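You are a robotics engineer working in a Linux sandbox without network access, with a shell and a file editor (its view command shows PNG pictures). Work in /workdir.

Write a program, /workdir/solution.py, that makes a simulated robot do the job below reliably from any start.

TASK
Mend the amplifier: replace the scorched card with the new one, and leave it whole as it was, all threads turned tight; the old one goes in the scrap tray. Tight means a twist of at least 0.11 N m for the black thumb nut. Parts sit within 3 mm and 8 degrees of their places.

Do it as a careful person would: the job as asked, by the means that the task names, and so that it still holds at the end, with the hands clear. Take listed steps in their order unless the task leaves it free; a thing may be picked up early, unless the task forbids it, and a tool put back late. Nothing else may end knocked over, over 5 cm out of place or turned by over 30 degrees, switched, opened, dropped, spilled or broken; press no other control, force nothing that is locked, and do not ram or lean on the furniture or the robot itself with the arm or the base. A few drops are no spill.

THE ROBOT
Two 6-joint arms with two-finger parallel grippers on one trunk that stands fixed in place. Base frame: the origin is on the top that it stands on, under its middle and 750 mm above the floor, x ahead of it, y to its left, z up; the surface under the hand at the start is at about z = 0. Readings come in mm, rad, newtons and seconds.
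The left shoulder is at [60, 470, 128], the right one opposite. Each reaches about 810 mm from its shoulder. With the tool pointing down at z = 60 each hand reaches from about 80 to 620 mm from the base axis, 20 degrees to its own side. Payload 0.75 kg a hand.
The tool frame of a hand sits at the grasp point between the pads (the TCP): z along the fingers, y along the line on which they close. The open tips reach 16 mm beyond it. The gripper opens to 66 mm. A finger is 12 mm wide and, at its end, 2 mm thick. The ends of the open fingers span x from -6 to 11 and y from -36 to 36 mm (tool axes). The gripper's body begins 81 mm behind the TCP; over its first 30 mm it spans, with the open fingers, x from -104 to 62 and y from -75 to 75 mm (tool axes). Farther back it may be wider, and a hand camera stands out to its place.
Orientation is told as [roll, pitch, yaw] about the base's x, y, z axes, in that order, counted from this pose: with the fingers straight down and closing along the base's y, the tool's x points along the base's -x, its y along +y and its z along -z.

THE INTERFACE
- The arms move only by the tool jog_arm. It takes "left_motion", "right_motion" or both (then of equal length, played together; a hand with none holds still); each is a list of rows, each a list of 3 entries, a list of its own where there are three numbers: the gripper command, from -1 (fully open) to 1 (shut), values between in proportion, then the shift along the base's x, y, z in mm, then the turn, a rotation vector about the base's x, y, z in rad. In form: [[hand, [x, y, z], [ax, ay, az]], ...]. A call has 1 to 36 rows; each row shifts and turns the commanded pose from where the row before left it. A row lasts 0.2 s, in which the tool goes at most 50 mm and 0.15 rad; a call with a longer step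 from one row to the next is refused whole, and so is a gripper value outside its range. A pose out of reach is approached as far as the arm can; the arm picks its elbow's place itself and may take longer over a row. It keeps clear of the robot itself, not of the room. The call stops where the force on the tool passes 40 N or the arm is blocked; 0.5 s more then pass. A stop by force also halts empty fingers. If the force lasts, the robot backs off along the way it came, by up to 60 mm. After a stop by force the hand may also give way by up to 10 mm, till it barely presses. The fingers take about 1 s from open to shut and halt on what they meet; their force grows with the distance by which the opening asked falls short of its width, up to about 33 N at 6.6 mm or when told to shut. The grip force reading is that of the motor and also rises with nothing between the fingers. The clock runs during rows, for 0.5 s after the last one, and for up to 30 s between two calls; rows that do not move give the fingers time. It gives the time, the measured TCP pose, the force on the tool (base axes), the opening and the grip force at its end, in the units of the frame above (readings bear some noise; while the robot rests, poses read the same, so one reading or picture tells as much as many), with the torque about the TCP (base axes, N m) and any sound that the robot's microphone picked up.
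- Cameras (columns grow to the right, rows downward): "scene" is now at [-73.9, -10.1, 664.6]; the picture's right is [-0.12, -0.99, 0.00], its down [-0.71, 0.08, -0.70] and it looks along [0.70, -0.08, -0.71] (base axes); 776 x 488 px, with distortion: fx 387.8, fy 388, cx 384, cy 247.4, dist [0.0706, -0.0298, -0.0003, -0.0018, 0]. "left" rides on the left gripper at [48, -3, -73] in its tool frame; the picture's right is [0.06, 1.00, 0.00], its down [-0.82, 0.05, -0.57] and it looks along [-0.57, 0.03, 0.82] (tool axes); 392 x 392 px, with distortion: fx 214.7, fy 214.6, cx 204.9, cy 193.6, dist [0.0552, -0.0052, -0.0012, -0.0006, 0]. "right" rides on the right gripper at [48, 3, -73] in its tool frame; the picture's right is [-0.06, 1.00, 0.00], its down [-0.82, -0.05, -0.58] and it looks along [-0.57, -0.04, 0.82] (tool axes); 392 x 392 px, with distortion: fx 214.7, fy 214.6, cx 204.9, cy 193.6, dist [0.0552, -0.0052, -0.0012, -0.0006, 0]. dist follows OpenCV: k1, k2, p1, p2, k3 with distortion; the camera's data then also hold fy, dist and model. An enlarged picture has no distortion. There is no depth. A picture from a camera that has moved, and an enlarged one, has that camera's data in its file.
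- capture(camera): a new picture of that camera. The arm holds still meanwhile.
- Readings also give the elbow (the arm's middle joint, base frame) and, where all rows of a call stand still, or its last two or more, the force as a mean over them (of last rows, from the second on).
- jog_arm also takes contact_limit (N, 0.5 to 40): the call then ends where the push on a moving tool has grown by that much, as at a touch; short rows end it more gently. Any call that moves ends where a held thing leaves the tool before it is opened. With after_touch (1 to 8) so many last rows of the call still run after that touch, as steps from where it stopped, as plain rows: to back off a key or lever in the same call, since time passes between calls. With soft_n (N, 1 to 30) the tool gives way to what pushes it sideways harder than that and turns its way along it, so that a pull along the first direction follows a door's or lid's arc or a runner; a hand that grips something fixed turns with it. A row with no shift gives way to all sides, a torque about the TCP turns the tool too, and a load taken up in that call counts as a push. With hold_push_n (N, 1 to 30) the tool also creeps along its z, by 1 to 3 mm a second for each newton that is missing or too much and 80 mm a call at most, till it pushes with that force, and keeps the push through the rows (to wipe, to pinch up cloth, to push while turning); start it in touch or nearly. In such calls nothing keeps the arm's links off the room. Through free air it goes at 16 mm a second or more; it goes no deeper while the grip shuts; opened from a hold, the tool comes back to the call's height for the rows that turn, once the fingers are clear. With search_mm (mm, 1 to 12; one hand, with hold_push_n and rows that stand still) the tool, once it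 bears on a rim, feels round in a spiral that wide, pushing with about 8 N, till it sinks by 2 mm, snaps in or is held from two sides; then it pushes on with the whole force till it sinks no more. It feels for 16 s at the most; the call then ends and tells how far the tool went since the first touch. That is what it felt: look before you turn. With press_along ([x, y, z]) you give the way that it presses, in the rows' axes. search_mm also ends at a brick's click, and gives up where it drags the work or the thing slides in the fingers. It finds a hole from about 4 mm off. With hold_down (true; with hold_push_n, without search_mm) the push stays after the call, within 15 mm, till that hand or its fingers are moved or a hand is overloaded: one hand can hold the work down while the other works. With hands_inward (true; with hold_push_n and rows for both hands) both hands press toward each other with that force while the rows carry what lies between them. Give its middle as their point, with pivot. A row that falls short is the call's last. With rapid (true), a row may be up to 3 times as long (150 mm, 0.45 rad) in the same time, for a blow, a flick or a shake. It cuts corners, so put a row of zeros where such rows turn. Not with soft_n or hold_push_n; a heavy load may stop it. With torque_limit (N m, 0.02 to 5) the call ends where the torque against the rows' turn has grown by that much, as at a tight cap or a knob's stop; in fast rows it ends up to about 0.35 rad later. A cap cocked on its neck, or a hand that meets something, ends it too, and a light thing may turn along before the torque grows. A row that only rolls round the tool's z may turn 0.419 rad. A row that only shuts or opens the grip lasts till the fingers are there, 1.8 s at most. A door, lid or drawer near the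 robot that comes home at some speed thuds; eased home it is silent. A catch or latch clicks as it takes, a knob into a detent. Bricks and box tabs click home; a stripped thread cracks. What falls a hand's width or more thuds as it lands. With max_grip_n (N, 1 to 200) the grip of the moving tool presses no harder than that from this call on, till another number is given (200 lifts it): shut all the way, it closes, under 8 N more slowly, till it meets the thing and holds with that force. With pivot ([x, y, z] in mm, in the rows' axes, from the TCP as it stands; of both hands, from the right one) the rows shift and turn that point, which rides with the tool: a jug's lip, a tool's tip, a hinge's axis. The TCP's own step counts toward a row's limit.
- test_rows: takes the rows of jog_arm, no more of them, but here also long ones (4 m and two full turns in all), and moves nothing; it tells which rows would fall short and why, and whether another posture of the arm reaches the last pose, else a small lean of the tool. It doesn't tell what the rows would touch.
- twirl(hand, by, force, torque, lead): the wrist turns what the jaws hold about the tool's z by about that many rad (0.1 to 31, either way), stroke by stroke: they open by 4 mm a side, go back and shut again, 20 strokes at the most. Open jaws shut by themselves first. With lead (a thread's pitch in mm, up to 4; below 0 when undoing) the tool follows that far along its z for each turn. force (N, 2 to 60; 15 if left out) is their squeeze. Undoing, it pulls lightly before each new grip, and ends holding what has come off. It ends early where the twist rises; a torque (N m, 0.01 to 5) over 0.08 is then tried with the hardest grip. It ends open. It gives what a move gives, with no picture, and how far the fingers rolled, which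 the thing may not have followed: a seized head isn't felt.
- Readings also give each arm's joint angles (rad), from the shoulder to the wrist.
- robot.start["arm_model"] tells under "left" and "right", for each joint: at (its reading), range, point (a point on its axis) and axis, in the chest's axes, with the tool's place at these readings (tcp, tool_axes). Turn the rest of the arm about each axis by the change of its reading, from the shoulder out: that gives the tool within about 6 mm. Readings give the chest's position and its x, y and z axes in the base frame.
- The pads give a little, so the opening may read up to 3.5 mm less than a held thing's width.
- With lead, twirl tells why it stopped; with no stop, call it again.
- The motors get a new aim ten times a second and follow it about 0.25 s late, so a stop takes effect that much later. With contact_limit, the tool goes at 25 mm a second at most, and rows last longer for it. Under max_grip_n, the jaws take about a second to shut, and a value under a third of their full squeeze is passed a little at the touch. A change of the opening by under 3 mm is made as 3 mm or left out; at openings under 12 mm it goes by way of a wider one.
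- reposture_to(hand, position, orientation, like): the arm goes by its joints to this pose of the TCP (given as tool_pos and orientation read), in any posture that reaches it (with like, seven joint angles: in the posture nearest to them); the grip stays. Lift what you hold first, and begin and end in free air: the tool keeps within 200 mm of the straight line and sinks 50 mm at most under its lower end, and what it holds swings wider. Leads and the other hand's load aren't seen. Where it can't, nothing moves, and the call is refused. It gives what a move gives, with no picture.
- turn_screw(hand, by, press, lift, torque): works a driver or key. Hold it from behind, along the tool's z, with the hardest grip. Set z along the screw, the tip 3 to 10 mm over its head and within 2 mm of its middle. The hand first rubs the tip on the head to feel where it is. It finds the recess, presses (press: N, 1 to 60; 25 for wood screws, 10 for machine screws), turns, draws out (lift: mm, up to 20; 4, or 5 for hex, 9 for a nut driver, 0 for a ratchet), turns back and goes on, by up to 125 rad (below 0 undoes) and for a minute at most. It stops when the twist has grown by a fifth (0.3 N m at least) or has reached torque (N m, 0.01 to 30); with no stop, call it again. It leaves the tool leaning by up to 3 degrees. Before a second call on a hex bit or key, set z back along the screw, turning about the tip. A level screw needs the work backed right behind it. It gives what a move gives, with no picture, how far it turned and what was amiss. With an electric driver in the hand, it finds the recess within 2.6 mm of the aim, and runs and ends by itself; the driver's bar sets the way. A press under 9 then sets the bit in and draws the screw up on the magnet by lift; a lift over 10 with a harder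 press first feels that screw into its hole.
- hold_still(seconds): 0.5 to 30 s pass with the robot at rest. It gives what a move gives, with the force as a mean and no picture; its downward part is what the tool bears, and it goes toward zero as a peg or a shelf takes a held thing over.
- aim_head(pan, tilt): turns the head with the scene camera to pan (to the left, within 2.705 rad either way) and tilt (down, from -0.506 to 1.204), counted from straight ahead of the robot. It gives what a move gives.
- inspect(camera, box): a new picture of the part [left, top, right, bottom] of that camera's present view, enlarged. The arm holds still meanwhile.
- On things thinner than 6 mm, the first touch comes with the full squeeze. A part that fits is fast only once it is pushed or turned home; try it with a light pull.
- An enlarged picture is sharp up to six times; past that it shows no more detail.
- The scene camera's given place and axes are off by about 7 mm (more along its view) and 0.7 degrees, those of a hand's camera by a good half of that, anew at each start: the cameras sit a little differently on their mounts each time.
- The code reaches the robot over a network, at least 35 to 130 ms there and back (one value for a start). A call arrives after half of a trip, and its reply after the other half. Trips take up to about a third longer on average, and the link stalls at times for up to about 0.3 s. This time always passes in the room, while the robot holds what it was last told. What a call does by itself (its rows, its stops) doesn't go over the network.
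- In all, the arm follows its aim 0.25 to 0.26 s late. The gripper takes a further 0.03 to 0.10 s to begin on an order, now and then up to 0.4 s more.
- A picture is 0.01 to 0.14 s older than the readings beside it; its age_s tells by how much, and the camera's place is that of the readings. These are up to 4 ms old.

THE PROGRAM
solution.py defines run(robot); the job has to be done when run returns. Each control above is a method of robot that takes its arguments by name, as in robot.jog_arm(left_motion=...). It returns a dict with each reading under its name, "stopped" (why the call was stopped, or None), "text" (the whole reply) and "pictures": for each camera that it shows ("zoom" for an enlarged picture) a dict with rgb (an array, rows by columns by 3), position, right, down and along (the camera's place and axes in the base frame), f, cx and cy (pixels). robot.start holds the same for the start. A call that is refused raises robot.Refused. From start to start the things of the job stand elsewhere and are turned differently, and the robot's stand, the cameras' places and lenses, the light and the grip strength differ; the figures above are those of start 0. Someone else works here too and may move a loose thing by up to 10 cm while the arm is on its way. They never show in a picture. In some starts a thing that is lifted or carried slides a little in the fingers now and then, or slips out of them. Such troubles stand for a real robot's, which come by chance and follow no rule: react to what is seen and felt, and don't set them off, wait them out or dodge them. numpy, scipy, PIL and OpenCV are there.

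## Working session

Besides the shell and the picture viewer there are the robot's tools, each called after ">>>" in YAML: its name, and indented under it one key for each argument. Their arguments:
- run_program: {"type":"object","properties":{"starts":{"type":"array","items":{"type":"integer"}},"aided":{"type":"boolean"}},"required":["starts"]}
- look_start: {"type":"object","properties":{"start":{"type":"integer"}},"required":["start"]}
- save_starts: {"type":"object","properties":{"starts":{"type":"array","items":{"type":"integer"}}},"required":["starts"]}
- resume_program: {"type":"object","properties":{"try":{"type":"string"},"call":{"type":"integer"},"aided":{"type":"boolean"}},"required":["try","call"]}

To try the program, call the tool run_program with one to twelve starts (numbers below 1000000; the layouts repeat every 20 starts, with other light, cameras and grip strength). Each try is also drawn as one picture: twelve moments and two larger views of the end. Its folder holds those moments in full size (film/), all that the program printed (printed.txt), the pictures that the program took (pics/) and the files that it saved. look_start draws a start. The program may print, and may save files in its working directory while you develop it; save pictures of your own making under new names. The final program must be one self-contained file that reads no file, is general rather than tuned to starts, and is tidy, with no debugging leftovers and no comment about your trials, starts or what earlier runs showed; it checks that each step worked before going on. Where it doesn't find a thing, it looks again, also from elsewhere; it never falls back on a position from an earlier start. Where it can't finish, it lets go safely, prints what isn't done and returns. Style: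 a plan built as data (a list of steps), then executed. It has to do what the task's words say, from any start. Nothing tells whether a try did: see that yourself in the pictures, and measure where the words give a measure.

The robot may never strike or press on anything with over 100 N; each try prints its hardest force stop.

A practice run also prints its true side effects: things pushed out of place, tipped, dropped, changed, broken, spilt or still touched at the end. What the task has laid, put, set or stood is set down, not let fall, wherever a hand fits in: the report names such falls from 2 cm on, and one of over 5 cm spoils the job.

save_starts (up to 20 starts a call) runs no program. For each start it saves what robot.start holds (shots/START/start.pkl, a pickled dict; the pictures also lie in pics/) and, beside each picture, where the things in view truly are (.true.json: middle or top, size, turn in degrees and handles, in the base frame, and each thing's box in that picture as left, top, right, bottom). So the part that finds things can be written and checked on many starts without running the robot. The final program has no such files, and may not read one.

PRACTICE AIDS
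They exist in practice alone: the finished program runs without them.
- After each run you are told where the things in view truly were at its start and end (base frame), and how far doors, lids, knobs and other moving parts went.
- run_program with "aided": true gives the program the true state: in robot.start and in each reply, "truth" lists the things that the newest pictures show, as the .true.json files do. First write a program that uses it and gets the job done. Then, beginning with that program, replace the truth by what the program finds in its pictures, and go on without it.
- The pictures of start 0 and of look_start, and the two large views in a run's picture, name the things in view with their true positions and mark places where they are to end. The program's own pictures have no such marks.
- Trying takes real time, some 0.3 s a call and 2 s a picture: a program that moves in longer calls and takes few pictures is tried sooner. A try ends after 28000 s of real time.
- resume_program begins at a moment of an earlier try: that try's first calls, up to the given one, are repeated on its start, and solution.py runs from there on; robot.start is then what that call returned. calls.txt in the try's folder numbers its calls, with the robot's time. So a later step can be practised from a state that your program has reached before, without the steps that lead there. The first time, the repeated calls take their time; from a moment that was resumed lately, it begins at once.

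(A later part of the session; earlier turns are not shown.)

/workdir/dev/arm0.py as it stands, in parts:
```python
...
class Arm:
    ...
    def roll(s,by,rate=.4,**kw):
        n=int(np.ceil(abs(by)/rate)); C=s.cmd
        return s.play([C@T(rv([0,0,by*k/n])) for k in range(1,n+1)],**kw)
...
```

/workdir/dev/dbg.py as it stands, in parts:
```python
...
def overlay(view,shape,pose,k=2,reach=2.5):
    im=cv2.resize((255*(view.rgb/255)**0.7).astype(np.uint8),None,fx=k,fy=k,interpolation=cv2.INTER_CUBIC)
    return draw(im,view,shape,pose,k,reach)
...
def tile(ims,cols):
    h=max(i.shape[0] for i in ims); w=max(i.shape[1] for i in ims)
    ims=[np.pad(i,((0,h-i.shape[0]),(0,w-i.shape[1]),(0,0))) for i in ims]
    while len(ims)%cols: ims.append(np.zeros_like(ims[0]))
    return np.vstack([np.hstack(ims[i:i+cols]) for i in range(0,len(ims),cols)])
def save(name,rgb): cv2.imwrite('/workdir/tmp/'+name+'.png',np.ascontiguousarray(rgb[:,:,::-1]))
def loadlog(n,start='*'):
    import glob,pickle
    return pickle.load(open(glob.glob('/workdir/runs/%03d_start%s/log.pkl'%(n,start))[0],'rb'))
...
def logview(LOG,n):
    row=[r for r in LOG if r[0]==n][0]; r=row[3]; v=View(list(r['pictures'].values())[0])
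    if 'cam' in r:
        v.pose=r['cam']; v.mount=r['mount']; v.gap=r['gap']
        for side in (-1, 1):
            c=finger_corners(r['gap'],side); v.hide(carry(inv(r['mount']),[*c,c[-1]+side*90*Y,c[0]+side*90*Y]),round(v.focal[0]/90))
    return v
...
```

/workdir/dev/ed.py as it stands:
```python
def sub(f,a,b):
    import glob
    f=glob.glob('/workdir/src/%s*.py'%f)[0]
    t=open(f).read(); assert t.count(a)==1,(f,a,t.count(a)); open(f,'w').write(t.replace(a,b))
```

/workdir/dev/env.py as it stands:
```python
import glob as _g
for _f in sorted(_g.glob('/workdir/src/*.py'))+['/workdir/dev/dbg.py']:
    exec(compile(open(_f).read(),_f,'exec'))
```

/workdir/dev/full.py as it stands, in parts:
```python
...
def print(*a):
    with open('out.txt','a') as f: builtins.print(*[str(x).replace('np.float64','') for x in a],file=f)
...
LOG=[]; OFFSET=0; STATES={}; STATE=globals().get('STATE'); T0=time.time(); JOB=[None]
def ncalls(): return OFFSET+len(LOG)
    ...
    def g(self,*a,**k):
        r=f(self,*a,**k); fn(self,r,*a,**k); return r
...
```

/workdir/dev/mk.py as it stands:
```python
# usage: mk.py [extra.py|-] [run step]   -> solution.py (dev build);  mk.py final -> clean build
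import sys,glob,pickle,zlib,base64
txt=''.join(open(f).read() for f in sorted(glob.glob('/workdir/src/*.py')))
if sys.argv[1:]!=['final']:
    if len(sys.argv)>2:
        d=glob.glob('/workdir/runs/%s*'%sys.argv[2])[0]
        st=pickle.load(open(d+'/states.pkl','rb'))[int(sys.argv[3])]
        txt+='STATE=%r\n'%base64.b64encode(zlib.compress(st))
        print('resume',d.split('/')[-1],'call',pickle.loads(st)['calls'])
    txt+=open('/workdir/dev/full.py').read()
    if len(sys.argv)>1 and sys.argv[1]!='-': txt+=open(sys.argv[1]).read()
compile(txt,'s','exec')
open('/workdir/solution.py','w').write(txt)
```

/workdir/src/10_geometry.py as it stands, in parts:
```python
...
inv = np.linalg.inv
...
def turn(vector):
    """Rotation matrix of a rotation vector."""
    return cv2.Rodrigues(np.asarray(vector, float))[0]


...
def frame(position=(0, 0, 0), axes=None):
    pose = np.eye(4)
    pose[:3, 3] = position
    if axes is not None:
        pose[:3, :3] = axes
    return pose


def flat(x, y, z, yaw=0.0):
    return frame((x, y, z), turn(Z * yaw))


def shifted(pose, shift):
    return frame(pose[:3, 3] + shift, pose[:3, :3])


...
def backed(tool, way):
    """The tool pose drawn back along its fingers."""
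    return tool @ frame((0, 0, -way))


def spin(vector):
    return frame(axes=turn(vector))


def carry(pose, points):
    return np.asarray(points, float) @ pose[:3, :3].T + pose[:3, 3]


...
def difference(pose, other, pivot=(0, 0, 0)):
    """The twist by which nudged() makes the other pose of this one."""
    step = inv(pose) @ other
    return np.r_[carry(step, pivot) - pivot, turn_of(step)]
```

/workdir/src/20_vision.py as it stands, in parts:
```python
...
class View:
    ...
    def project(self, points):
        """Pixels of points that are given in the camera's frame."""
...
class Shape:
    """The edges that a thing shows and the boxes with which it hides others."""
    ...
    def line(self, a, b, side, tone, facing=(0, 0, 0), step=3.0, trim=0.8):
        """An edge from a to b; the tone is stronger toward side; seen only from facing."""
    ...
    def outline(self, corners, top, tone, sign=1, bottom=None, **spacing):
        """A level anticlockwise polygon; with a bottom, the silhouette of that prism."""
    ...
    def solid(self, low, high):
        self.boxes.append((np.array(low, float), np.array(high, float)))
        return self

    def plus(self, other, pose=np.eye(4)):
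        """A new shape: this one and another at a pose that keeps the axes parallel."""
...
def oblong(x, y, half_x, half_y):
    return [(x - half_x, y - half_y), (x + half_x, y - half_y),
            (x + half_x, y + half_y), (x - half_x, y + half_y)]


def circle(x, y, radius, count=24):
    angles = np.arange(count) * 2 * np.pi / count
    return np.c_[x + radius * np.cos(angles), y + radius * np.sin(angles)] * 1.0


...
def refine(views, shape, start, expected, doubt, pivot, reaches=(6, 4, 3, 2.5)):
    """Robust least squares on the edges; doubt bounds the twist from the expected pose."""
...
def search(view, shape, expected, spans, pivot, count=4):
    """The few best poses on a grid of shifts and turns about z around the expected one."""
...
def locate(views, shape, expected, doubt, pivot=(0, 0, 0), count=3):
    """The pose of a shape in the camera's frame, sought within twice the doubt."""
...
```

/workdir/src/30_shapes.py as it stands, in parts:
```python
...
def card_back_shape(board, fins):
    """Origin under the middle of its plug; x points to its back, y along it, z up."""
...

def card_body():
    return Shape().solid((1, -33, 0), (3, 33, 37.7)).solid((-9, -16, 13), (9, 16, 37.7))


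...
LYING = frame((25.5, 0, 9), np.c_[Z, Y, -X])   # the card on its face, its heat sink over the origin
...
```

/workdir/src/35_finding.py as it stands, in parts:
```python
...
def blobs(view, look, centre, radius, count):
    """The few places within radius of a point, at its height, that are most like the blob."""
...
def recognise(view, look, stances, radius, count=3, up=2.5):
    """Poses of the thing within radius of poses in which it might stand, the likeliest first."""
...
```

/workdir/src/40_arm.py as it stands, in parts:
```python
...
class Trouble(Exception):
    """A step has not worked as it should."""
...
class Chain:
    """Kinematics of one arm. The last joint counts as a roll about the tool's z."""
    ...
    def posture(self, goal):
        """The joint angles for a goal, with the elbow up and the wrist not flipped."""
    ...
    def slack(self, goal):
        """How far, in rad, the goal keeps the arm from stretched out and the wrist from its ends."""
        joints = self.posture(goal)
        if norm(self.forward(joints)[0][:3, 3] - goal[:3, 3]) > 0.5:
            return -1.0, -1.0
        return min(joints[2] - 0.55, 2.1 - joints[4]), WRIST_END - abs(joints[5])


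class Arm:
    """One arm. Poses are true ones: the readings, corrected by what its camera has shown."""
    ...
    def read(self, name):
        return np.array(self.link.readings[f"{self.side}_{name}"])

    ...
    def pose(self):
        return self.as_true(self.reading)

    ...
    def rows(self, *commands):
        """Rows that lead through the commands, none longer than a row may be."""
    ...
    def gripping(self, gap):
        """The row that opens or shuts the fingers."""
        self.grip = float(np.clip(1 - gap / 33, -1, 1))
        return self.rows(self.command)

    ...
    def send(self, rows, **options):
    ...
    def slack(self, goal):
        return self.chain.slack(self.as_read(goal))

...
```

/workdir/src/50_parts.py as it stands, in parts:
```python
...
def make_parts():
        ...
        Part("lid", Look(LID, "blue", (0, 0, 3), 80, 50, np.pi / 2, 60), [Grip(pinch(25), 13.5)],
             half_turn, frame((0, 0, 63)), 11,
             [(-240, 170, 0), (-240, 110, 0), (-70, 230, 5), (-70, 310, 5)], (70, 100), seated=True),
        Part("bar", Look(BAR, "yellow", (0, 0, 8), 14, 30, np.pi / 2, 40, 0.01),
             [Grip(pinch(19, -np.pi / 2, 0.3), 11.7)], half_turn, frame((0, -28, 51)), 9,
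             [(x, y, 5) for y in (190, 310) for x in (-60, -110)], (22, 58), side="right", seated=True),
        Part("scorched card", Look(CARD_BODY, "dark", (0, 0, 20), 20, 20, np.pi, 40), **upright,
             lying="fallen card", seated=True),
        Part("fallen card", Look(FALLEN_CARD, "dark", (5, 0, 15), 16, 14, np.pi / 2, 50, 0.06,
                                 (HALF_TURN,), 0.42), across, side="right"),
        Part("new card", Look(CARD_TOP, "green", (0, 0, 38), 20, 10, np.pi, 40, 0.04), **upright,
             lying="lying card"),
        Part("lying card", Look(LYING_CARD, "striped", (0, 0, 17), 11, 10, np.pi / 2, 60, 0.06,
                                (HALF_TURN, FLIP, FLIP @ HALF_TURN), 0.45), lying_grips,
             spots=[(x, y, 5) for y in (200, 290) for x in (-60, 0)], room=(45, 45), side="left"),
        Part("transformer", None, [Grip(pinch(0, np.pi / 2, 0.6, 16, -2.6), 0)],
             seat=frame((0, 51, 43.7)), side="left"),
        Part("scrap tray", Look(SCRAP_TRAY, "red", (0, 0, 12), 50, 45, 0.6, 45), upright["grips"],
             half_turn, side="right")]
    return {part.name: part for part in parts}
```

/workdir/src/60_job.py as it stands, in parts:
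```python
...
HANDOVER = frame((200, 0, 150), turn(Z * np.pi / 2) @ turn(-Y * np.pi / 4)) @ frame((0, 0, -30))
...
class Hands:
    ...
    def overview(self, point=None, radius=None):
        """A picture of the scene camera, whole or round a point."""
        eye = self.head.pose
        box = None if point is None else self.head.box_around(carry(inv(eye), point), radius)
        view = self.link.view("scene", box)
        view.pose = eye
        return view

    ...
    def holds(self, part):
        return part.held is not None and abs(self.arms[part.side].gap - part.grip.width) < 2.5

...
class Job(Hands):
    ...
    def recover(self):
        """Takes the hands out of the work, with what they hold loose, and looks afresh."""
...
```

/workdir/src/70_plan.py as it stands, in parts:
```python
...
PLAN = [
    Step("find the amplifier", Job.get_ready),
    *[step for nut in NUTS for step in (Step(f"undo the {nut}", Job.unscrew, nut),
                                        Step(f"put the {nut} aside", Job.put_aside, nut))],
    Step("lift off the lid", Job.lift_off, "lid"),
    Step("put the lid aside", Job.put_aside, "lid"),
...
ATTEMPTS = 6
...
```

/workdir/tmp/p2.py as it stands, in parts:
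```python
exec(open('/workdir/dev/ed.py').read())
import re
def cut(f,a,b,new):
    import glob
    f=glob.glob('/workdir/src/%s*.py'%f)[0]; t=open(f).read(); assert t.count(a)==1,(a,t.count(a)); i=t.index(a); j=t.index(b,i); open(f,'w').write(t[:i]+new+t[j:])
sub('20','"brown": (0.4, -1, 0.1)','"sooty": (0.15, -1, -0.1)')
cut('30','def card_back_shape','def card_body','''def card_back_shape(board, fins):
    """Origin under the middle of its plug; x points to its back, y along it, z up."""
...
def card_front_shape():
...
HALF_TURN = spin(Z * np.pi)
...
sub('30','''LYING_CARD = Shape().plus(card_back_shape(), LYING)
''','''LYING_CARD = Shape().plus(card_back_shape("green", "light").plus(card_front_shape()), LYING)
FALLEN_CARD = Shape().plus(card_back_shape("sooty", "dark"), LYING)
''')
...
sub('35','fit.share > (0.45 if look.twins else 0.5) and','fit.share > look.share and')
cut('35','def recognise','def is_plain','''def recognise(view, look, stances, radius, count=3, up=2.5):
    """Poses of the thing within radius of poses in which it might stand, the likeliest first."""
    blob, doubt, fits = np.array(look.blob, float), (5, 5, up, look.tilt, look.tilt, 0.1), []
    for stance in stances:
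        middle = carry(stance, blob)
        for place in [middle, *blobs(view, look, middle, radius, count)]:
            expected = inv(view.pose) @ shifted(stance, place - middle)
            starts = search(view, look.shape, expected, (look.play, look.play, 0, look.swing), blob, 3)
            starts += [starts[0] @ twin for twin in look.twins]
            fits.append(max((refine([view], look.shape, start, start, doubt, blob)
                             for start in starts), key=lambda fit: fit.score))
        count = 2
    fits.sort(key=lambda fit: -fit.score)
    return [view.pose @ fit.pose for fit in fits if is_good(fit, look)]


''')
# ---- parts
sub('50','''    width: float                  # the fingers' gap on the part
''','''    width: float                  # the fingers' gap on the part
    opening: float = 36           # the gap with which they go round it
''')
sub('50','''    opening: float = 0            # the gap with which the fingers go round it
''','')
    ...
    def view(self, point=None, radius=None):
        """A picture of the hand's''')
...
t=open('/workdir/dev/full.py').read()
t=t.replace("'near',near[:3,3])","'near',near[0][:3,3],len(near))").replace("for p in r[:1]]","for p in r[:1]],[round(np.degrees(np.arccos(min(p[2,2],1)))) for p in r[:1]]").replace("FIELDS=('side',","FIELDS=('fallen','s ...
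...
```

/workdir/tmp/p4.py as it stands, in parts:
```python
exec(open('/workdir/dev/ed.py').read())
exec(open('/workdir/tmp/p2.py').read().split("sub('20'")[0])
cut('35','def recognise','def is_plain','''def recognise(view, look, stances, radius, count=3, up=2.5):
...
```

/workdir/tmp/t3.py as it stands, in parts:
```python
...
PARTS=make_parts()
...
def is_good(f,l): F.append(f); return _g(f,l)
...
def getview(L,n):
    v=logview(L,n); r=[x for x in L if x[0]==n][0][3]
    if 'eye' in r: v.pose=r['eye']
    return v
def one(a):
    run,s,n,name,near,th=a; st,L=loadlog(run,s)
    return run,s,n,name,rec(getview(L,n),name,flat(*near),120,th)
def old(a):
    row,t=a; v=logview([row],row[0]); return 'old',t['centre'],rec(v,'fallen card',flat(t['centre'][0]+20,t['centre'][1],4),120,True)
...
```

```bash
cd /workdir && cat > tmp/p5.py <<'EOF'
exec(open('/workdir/dev/ed.py').read())
exec(open('/workdir/tmp/p2.py').read().split("sub('20'")[0])
cut('35','def recognise','def is_plain','''def recognise(view, look, stances, radius, count=3, up=2.5):
    """Poses of the thing within radius of poses in which it might stand, the likeliest first."""
    blob, doubt, fits = np.array(look.blob, float), (5, 5, up, look.tilt, look.tilt, 0.1), []
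    spans = (look.play, look.play, 0, look.swing)

    def best(starts):
        return max((refine([view], look.shape, start, start, doubt, blob) for start in starts),
                   key=lambda fit: fit.score)

    for stance in stances:
        middle = carry(stance, blob)
        for place in [middle, *blobs(view, look, middle, radius, 2 if fits else count)]:
            expected = inv(view.pose) @ shifted(stance, place - middle)
            fit = best(start for twin in (frame(), *look.twins)
                       for start in search(view, look.shape, expected @ twin, spans, blob, 3))
            fits.append(best(fit.pose @ twin for twin in (frame(), *look.twins)))
        fits.sort(key=lambda fit: -fit.score)
        if fits[0].share > 0.7 and is_good(fits[0], look):
            break
    return [view.pose @ fit.pose for fit in fits if is_good(fit, look)]


''')
sub('50','(0, 0, 17), 11, 10, np.pi / 2, 60','(0, 0, 17), 11, 13, np.pi / 2, 60')
EOF
python3 tmp/p5.py; cat > tmp/t4.py <<'EOF'
exec(open('/workdir/tmp/t3.py').read().split("if __name__")[0])
print(one((26,3,82,'lying card',(240,-60,4),False))); print(one((25,23,188,'lying card',(452,255,4),False)))
st,L=loadlog(25,34); ims=[]; p=PARTS['fallen card']; p.fallen=True
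V=[(getview(L,n),(327,38)) for n in (186,193,195)]+[(logview([r],r[0]),t['centre'][:2]) for r,t in pickle.load(open('/workdir/tmp/old.pkl','rb')) if t['tilt']>80]
PO=[]
for v,c in V:
    F.clear(); recognise(v,p.look,[flat(*c,12)],40,1); f=max(F,key=lambda f:f.score); PO.append(f.pose); P=v.pose@f.pose; print(f.share,P[:3,3],np.degrees(np.arccos(P[2,2])))
    im=overlay(v,p.look.shape,f.pose,4); u=(v.project(carry(f.pose,(6,0,12)))*4).astype(int); ims.append(cv2.resize(im[max(u[1]-280,0):u[1]+280,max(u[0]-210,0):u[0]+210],(375,500),interpolation=cv2.INTER_AREA))
save('a',tile(ims,5))
EOF
python3 tmp/t4.py
```

```text
(26, 3, 82, 'lying card', '176/0.65 [233. -40.  24.] yaw -130 tilt 178 7s')
(25, 23, 188, 'lying card', '244/0.86 [438. 246.   4.] yaw 93 tilt 1 6s')
0.5483167619967562 [325.98  37.37   5.09] 4.709287879986096
0.4920707513579642 [326.67  37.68   3.62] 8.461652630755555
0.4867543396902107 [322.88  35.35   4.05] 7.181268058294445
0.46207565519477956 [ 429.68 -183.75   16.83] 11.33335937635987
0.5692768124321352 [ 427.81 -253.75    6.92] 14.83942064761405
```

View /workdir/tmp/a.png

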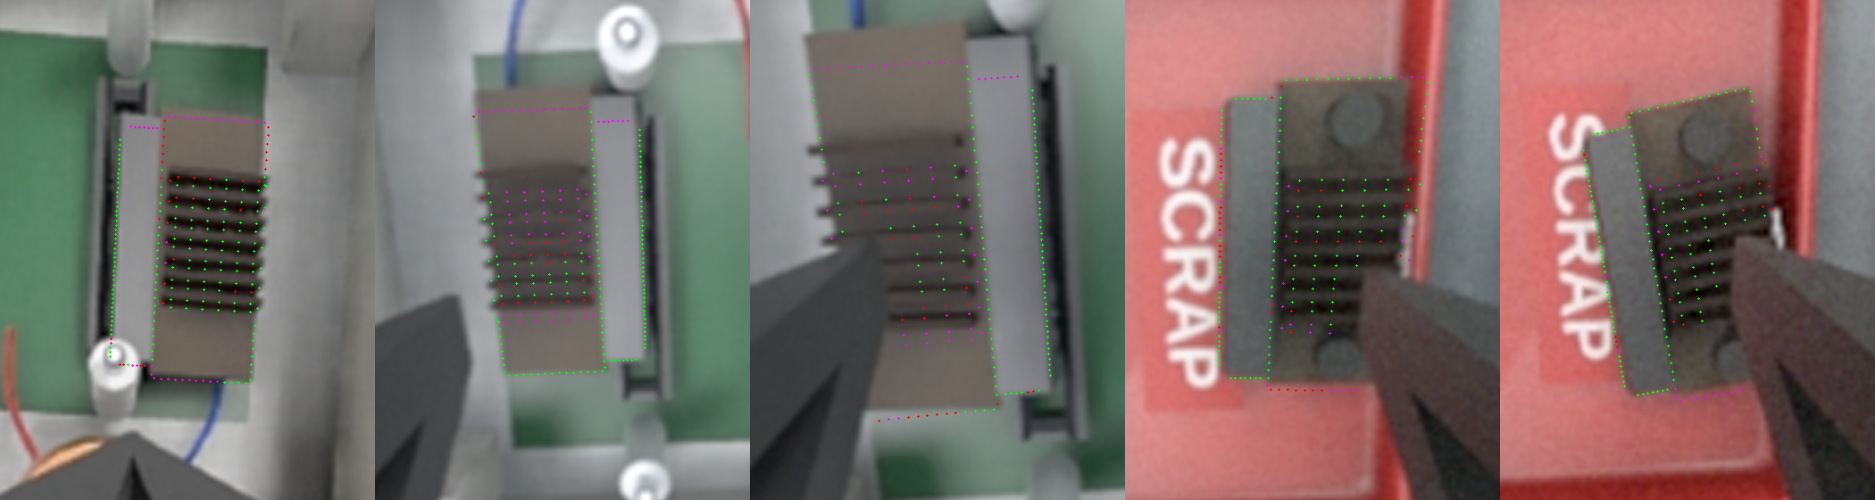

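```bash
cd /workdir && cat > tmp/p6.py <<'EOF'
exec(open('/workdir/dev/ed.py').read())
exec(open('/workdir/tmp/p2.py').read().split("sub('20'")[0])
sub('20','"sooty": (0.15, -1, -0.1)','"brown": (0.35, -1.1, 0)')
cut('30','def card_back_shape','def card_body','''def card_outline(tone, side):
    """Board and plug from the back (side 1) or the front (-1). The origin is under the middle of
    the plug; x points to the card's back, y along it and z up."""
    shape = Shape().solid((-3.5, -14, 13.3), (8.4, 14, 37.7)).solid((1.6, -32, 11.5), (2, 32, 37.5))
    board, plug, facing = 1.9 + 0.6 * side, 2.8 * side, side * X
    shape.line((plug, -31, 11), (plug, 31, 11), Z, tone, facing, 2)
    shape.line((0.5 * side, -28.5, -0.5), (0.5 * side, 28.5, -0.5), -Z, "either", facing, 1.2)
    for end in (-1, 1):
        shape.line((board, end * 17, 38.3), (board, end * 33, 38.3), -Z, tone, facing, 2)
        shape.line((board, end * 33.2, 11), (board, end * 33.2, 38), -end * Y, tone, facing, 2)
        shape.line((plug, end * 30.1, 1.5), (plug, end * 30.1, 10), end * Y, "either", facing, 1.2)
    return shape


def new_card_shape():
    shape = card_outline("green", 1).plus(card_outline("green", -1))
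    shape.outline(oblong(-7, 0, 2.8, 7.1), 38.3, "light", step=0.85)
    for x, y, side in itertools.product((-9, 9), range(-15, 16, 5), (-1, 1)):
        end, step = 25.5 + side * 12.5, 4 if x > 0 else 2 if y * side == 15 else 7
        shape.line((x, y + side, 13), (x, y + side, 38), -side * Y, "light", x * X, step, 2)
        shape.line((x, y - 0.5, end), (x, y + 0.5, end), -side * Z, "light", x * X)
    for y in (-25, 25):
        rim = circle(y, 26, 5.1)
        shape.solid((-7.2, y - 4, 22), (1, y + 4, 30))
        for a, b in zip(rim, np.roll(rim, 1, 0)):
            shape.line((-7.9, *a), (-7.9, *b), (0, *(rim.mean(0) - a) / 5), "blue", -X)
    return shape


''')
sub('30','''card_back_shape("green", "light").plus(card_front_shape())''','new_card_shape()')
sub('30','''card_back_shape("sooty", "dark")''','card_outline("brown", 1)')
sub('50','''np.pi / 2, 50, 0.06,
                                 (HALF_TURN,), 0.42)''','''np.pi / 2, 45, 0.06,
                                 (HALF_TURN,))''')
EOF
python3 tmp/p6.py; python3 tmp/t4.py; cat > tmp/t5.py <<'EOF'
exec(open('/workdir/tmp/t3.py').read().split("if __name__")[0])
def reg(d):
    st,L=pickle.load(open(d+'/log.pkl','rb')); out=[]; look=PARTS['lying card'].look; prev=None
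    for n,c,kw,r,rd in L:
        if str(r.get('who','')).endswith('lying card'):
            v=logview(L,n); v.solids=r['solids']; e=r['expected']@HALF_TURN; f=[locate([v],look.shape,e@t,r['doubt'],look.blob) for t in (frame(),*look.twins)]
            sh=Shape(); sh.rows=r['rows']; sh.boxes=r['boxes']; o=locate([v],sh,e,r['doubt'],look.blob)
            out.append((f[0].score,f[1].score,max(f[2].score,f[3].score),f[0].share,o.share,*difference(o.pose,f[0].pose,look.blob)))
    return out
with Pool(2) as p: a=np.array(sum(p.map(reg,sorted(glob.glob('/workdir/runs/025_start*'))),[])); a=a[a[:,0]>20]
print(len(a),'half/true',np.sort(a[:,1]/a[:,0])[-3:],'flip/true',np.sort(a[:,2]/a[:,0])[-3:],'share',np.sort(a[:,3])[:3],np.sort(a[:,4])[:3],'shift',abs(a[:,5:]).max(0))
st,L=loadlog(25,21); P=PARTS
for side,name in (('left','lying card'),('right','new card')):
    ch=Chain(st['arm_model'][side],np.array(st['chest position']))
    for flip in (0,1):
        card=HANDOVER@spin(Z*np.pi*flip)
        if side=='right': T=[card@P[name].grips[0].pose]; T.append(backed(T[0],45))
        else: T=[card@inv(LYING)@g.pose for g in P[name].grips if not g.makeshift and (g.width>50)==flip]
        for t in T: print(side,flip,np.round(ch.slack(t),2),ch.posture(t),t[:3,3])
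EOF
OMP_NUM_THREADS=1 python3 tmp/t5.py
```

```text
(26, 3, 82, 'lying card', '105/0.45 [230. -37.   6.] yaw -130 tilt 3 7s')
(25, 23, 188, 'lying card', '242/0.86 [438. 246.   4.] yaw 93 tilt 1 6s')
0.5827403598530176 [325.98  50.69   5.17] 3.5674392624247777
0.6229874092295355 [326.32  48.09   3.96] 5.523506288086053
0.6203018478724837 [322.71  47.95   4.58] 7.512119744966036
0.4665458441271889 [ 429.74 -183.81   16.75] 11.044433451323972
0.5942291247519262 [ 427.57 -251.79    8.81] 2.7048644354002342
44 half/true [0.42 0.42 0.42] flip/true [0.76 0.76 0.77] share [0.75 0.77 0.78] [0.74 0.75 0.75] shift [0.1  0.   0.07 0.   0.01 0.  ]
left 0 [1.43 0.7 ] [ 1.15  0.03  1.98  0.67  0.49 -2.22] [200.    18.38 158.49]
left 0 [1.41 2.03] [1.15 0.03 1.96 0.65 0.5  0.89] [200.    14.85 162.02]
left 1 [1.42 0.7 ] [ 1.15  0.04  1.97  0.67  0.48 -2.22] [200.    16.97 157.07]
left 1 [1.41 2.03] [1.15 0.04 1.96 0.65 0.49 0.89] [200.    13.44 160.61]
right 0 [1.25 2.57] [1.02 0.18 1.81 0.93 0.85 0.36] [202.39  -6.55 156.55]
right 0 [1.15 2.54] [0.95 0.08 1.83 0.89 0.95 0.38] [215.69 -36.95 186.95]
right 1 [1.45 1.61] [ 1.34  0.03  2.   -0.44  0.31 -1.32] [197.61  -6.55 156.55]
right 1 [1.51 1.56] [ 1.36 -0.11  2.06 -0.38  0.4  -1.37] [184.31 -36.95 186.95]
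```

View /workdir/tmp/a.png

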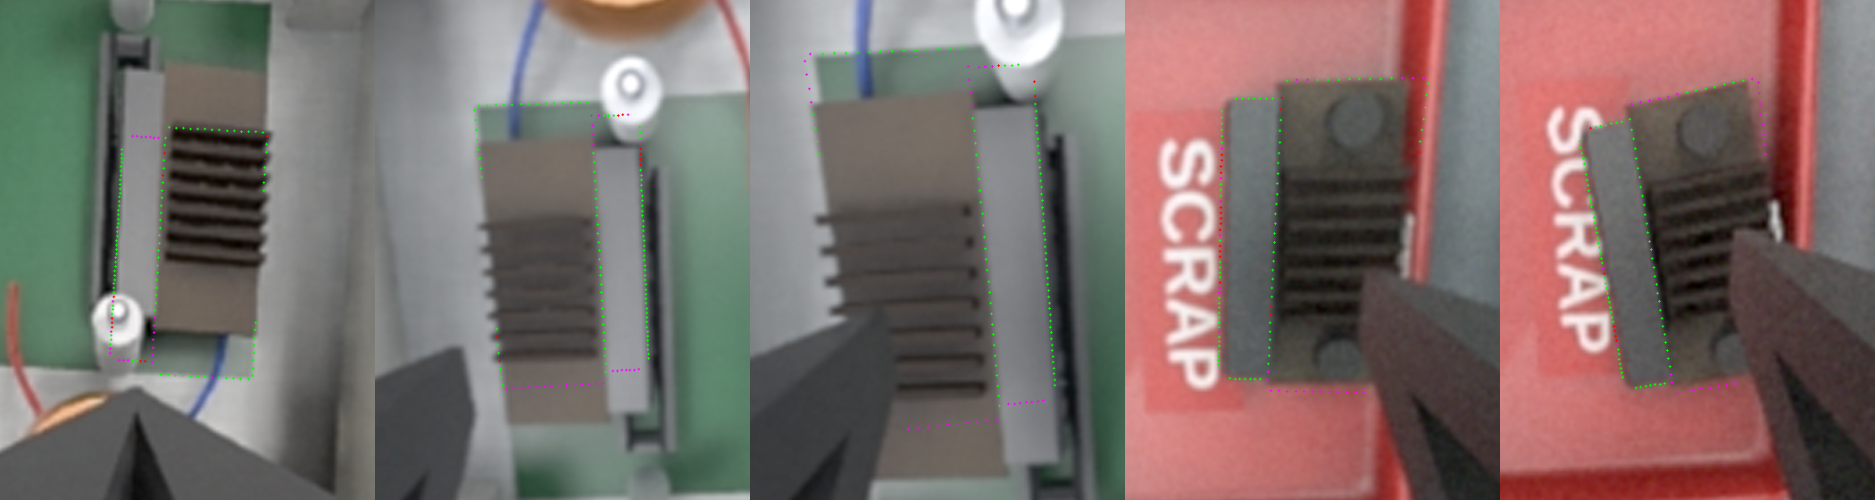

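```bash
cd /workdir && cat > tmp/p7.py <<'EOF'
exec(open('/workdir/dev/ed.py').read())
sub('20','"brown": (0.35, -1.1, 0)','"brown": (1.2, -1.6, 0)')
sub('30','''def card_body():''','''def old_card_shape():
    shape = card_outline("brown", 1).plus(card_outline("dark", 1))
    for y in (-16.2, 16.2):
        shape.line((9, y, 13), (9, y, 38), -np.sign(y) * Y, "dark", -np.sign(y) * Y, 1)
        shape.line((2.5, y, 13), (2.5, y, 38), -np.sign(y) * Y, "dark", np.sign(y) * Y, 1)
    return shape


def card_body():''')
sub('30','''.plus(card_outline("brown", 1), LYING)''','.plus(old_card_shape(), LYING)')
sub('50','np.pi / 2, 45, 0.06','np.pi / 2, 90, 0.06')
EOF
python3 tmp/p7.py; sed -i 's/^print(one((26,3,82.*$//' tmp/t4.py; python3 tmp/t4.py
```

```text
0.5711009085073927 [326.05  32.37   2.6 ] 3.5458554238076943
0.6351420406270514 [325.68  39.45  11.83] 11.307645087455928
0.5454855042643305 [326.97  39.78  12.98] 7.342570122483505
0.4354136728843471 [ 428.36 -185.45    6.37] 6.9600420294340095
0.6429377085903105 [ 426.68 -253.21    3.95] 7.234688755806842
```

View /workdir/tmp/a.png

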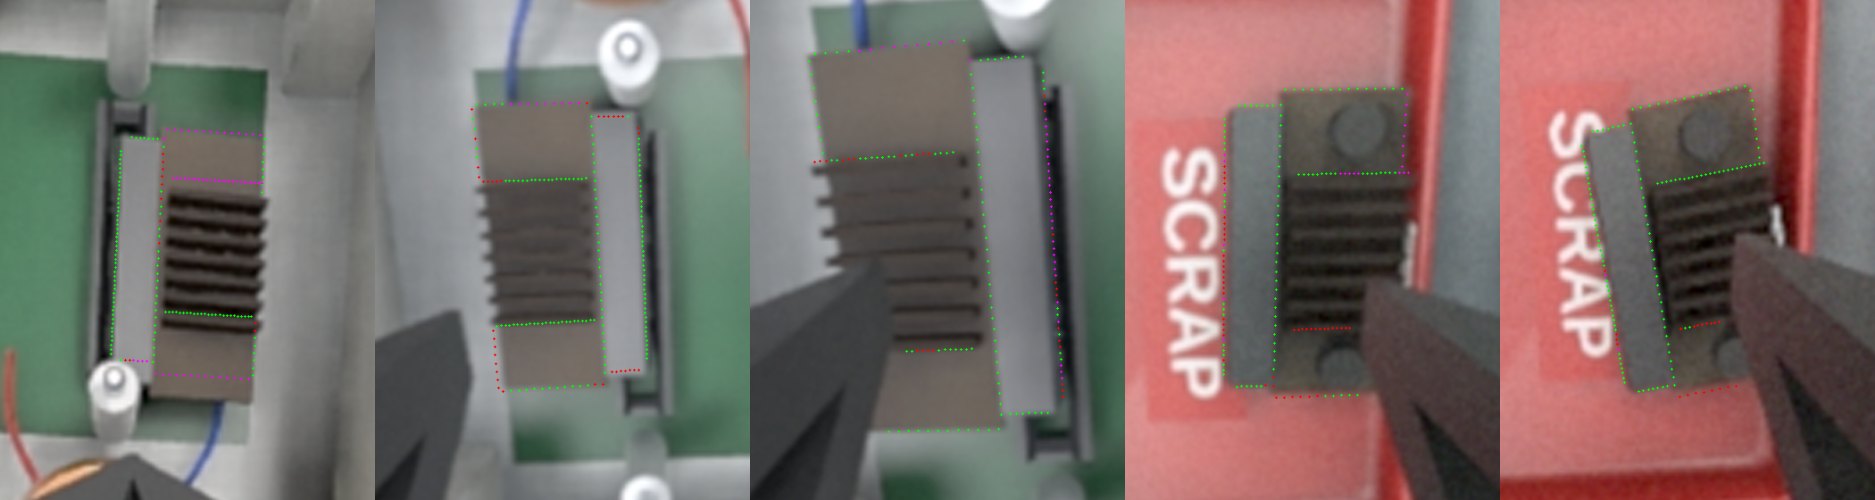

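```bash
cd /workdir && python3 - <<'EOF'
exec(open('/workdir/dev/ed.py').read())
sub('50','''np.pi / 2, 90, 0.06,
                                 (HALF_TURN,))''','''np.pi / 2, 90, 0.06,
                                 (HALF_TURN,), 0.42)''')
EOF
cat > dev/x3.py <<'EOF'
LAST=18; ATTEMPTS=4
RNG=[None]; PEND={}; CUR=[None]
_perform=perform
def perform(job,step,troubles):
    k=PLAN.index(step); CUR[0]=k
    if RNG[0] is None:
        g=RNG[0]=np.random.default_rng(int(abs(job.link.robot.start['left_tool_pos'][0])*1000+abs(job.link.robot.start['right_tool_pos'][1])*10))
        PEND[10 if g.random()<.6 else 17]=('lid',6,0); PEND[14]=('scorched card',6,0) 
        if g.random()<.5: PEND.pop(14); PEND[13]=('scorched card',2,0)
        PEND[15]=('lying card',8,0) if g.random()<.5 else ('new card',5,0)
        if g.random()<.35: PEND[16]=('bar',7,0)
        print('PEND',PEND)
    ok=_perform(job,step,troubles)
    if not ok and k in (14,16):
        print('SKIPPED',k); builtins.print('skipped',k); job.recover(); return True
    return ok
_glide=Arm.glide
def _glide2(self,rows):
    job=JOB[0]; p=PEND.get(CUR[0])
    if p:
        part=job.parts[p[0]]
        if part.side==self.side and job.holds(part) and not part.seated and len(rows)>=p[1] and not(p[0]=='lying card' and part.grip.makeshift) and not(p[0]=='new card' and job.parts['lying card'].held is not None):
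            PEND.pop(CUR[0]); n=int(RNG[0].integers(1,len(rows)-1)) if len(rows)>2 else 1; g=1-(part.grip.width+12)/33
            for r in rows[:n+2:-1]: self.command=frame(self.command[:3,3]-r[1],turn(-np.array(r[2]))@self.command[:3,:3])
            print(ncalls(),'DROP',p[0],'row',n,'of',len(rows))
            self.send(rows[:n]+[[g,*r[1:]] for r in rows[n:n+3]]+[[g,[0,0,0],[0,0,0]]]); self.send(self.gripping(0))
            job.overview(); print('LANDED',truth(p[0]) or [t for t in LOG[-1][3].get('truth',[]) if p[0][-4:] in t['name']])
            raise Trouble('forced drop')
    _glide(self,rows)
Arm.glide=_glide2
_truth=truth
def truth(name,near=None):
    if LOG and LOG[-1][3].get('truth'): JOB[0].link.readings=dict(JOB[0].link.readings,truth=LOG[-1][3]['truth'])
    return _truth(name,near)
EOF
python3 dev/mk.py dev/x3.py
```

```text
(no output)
```

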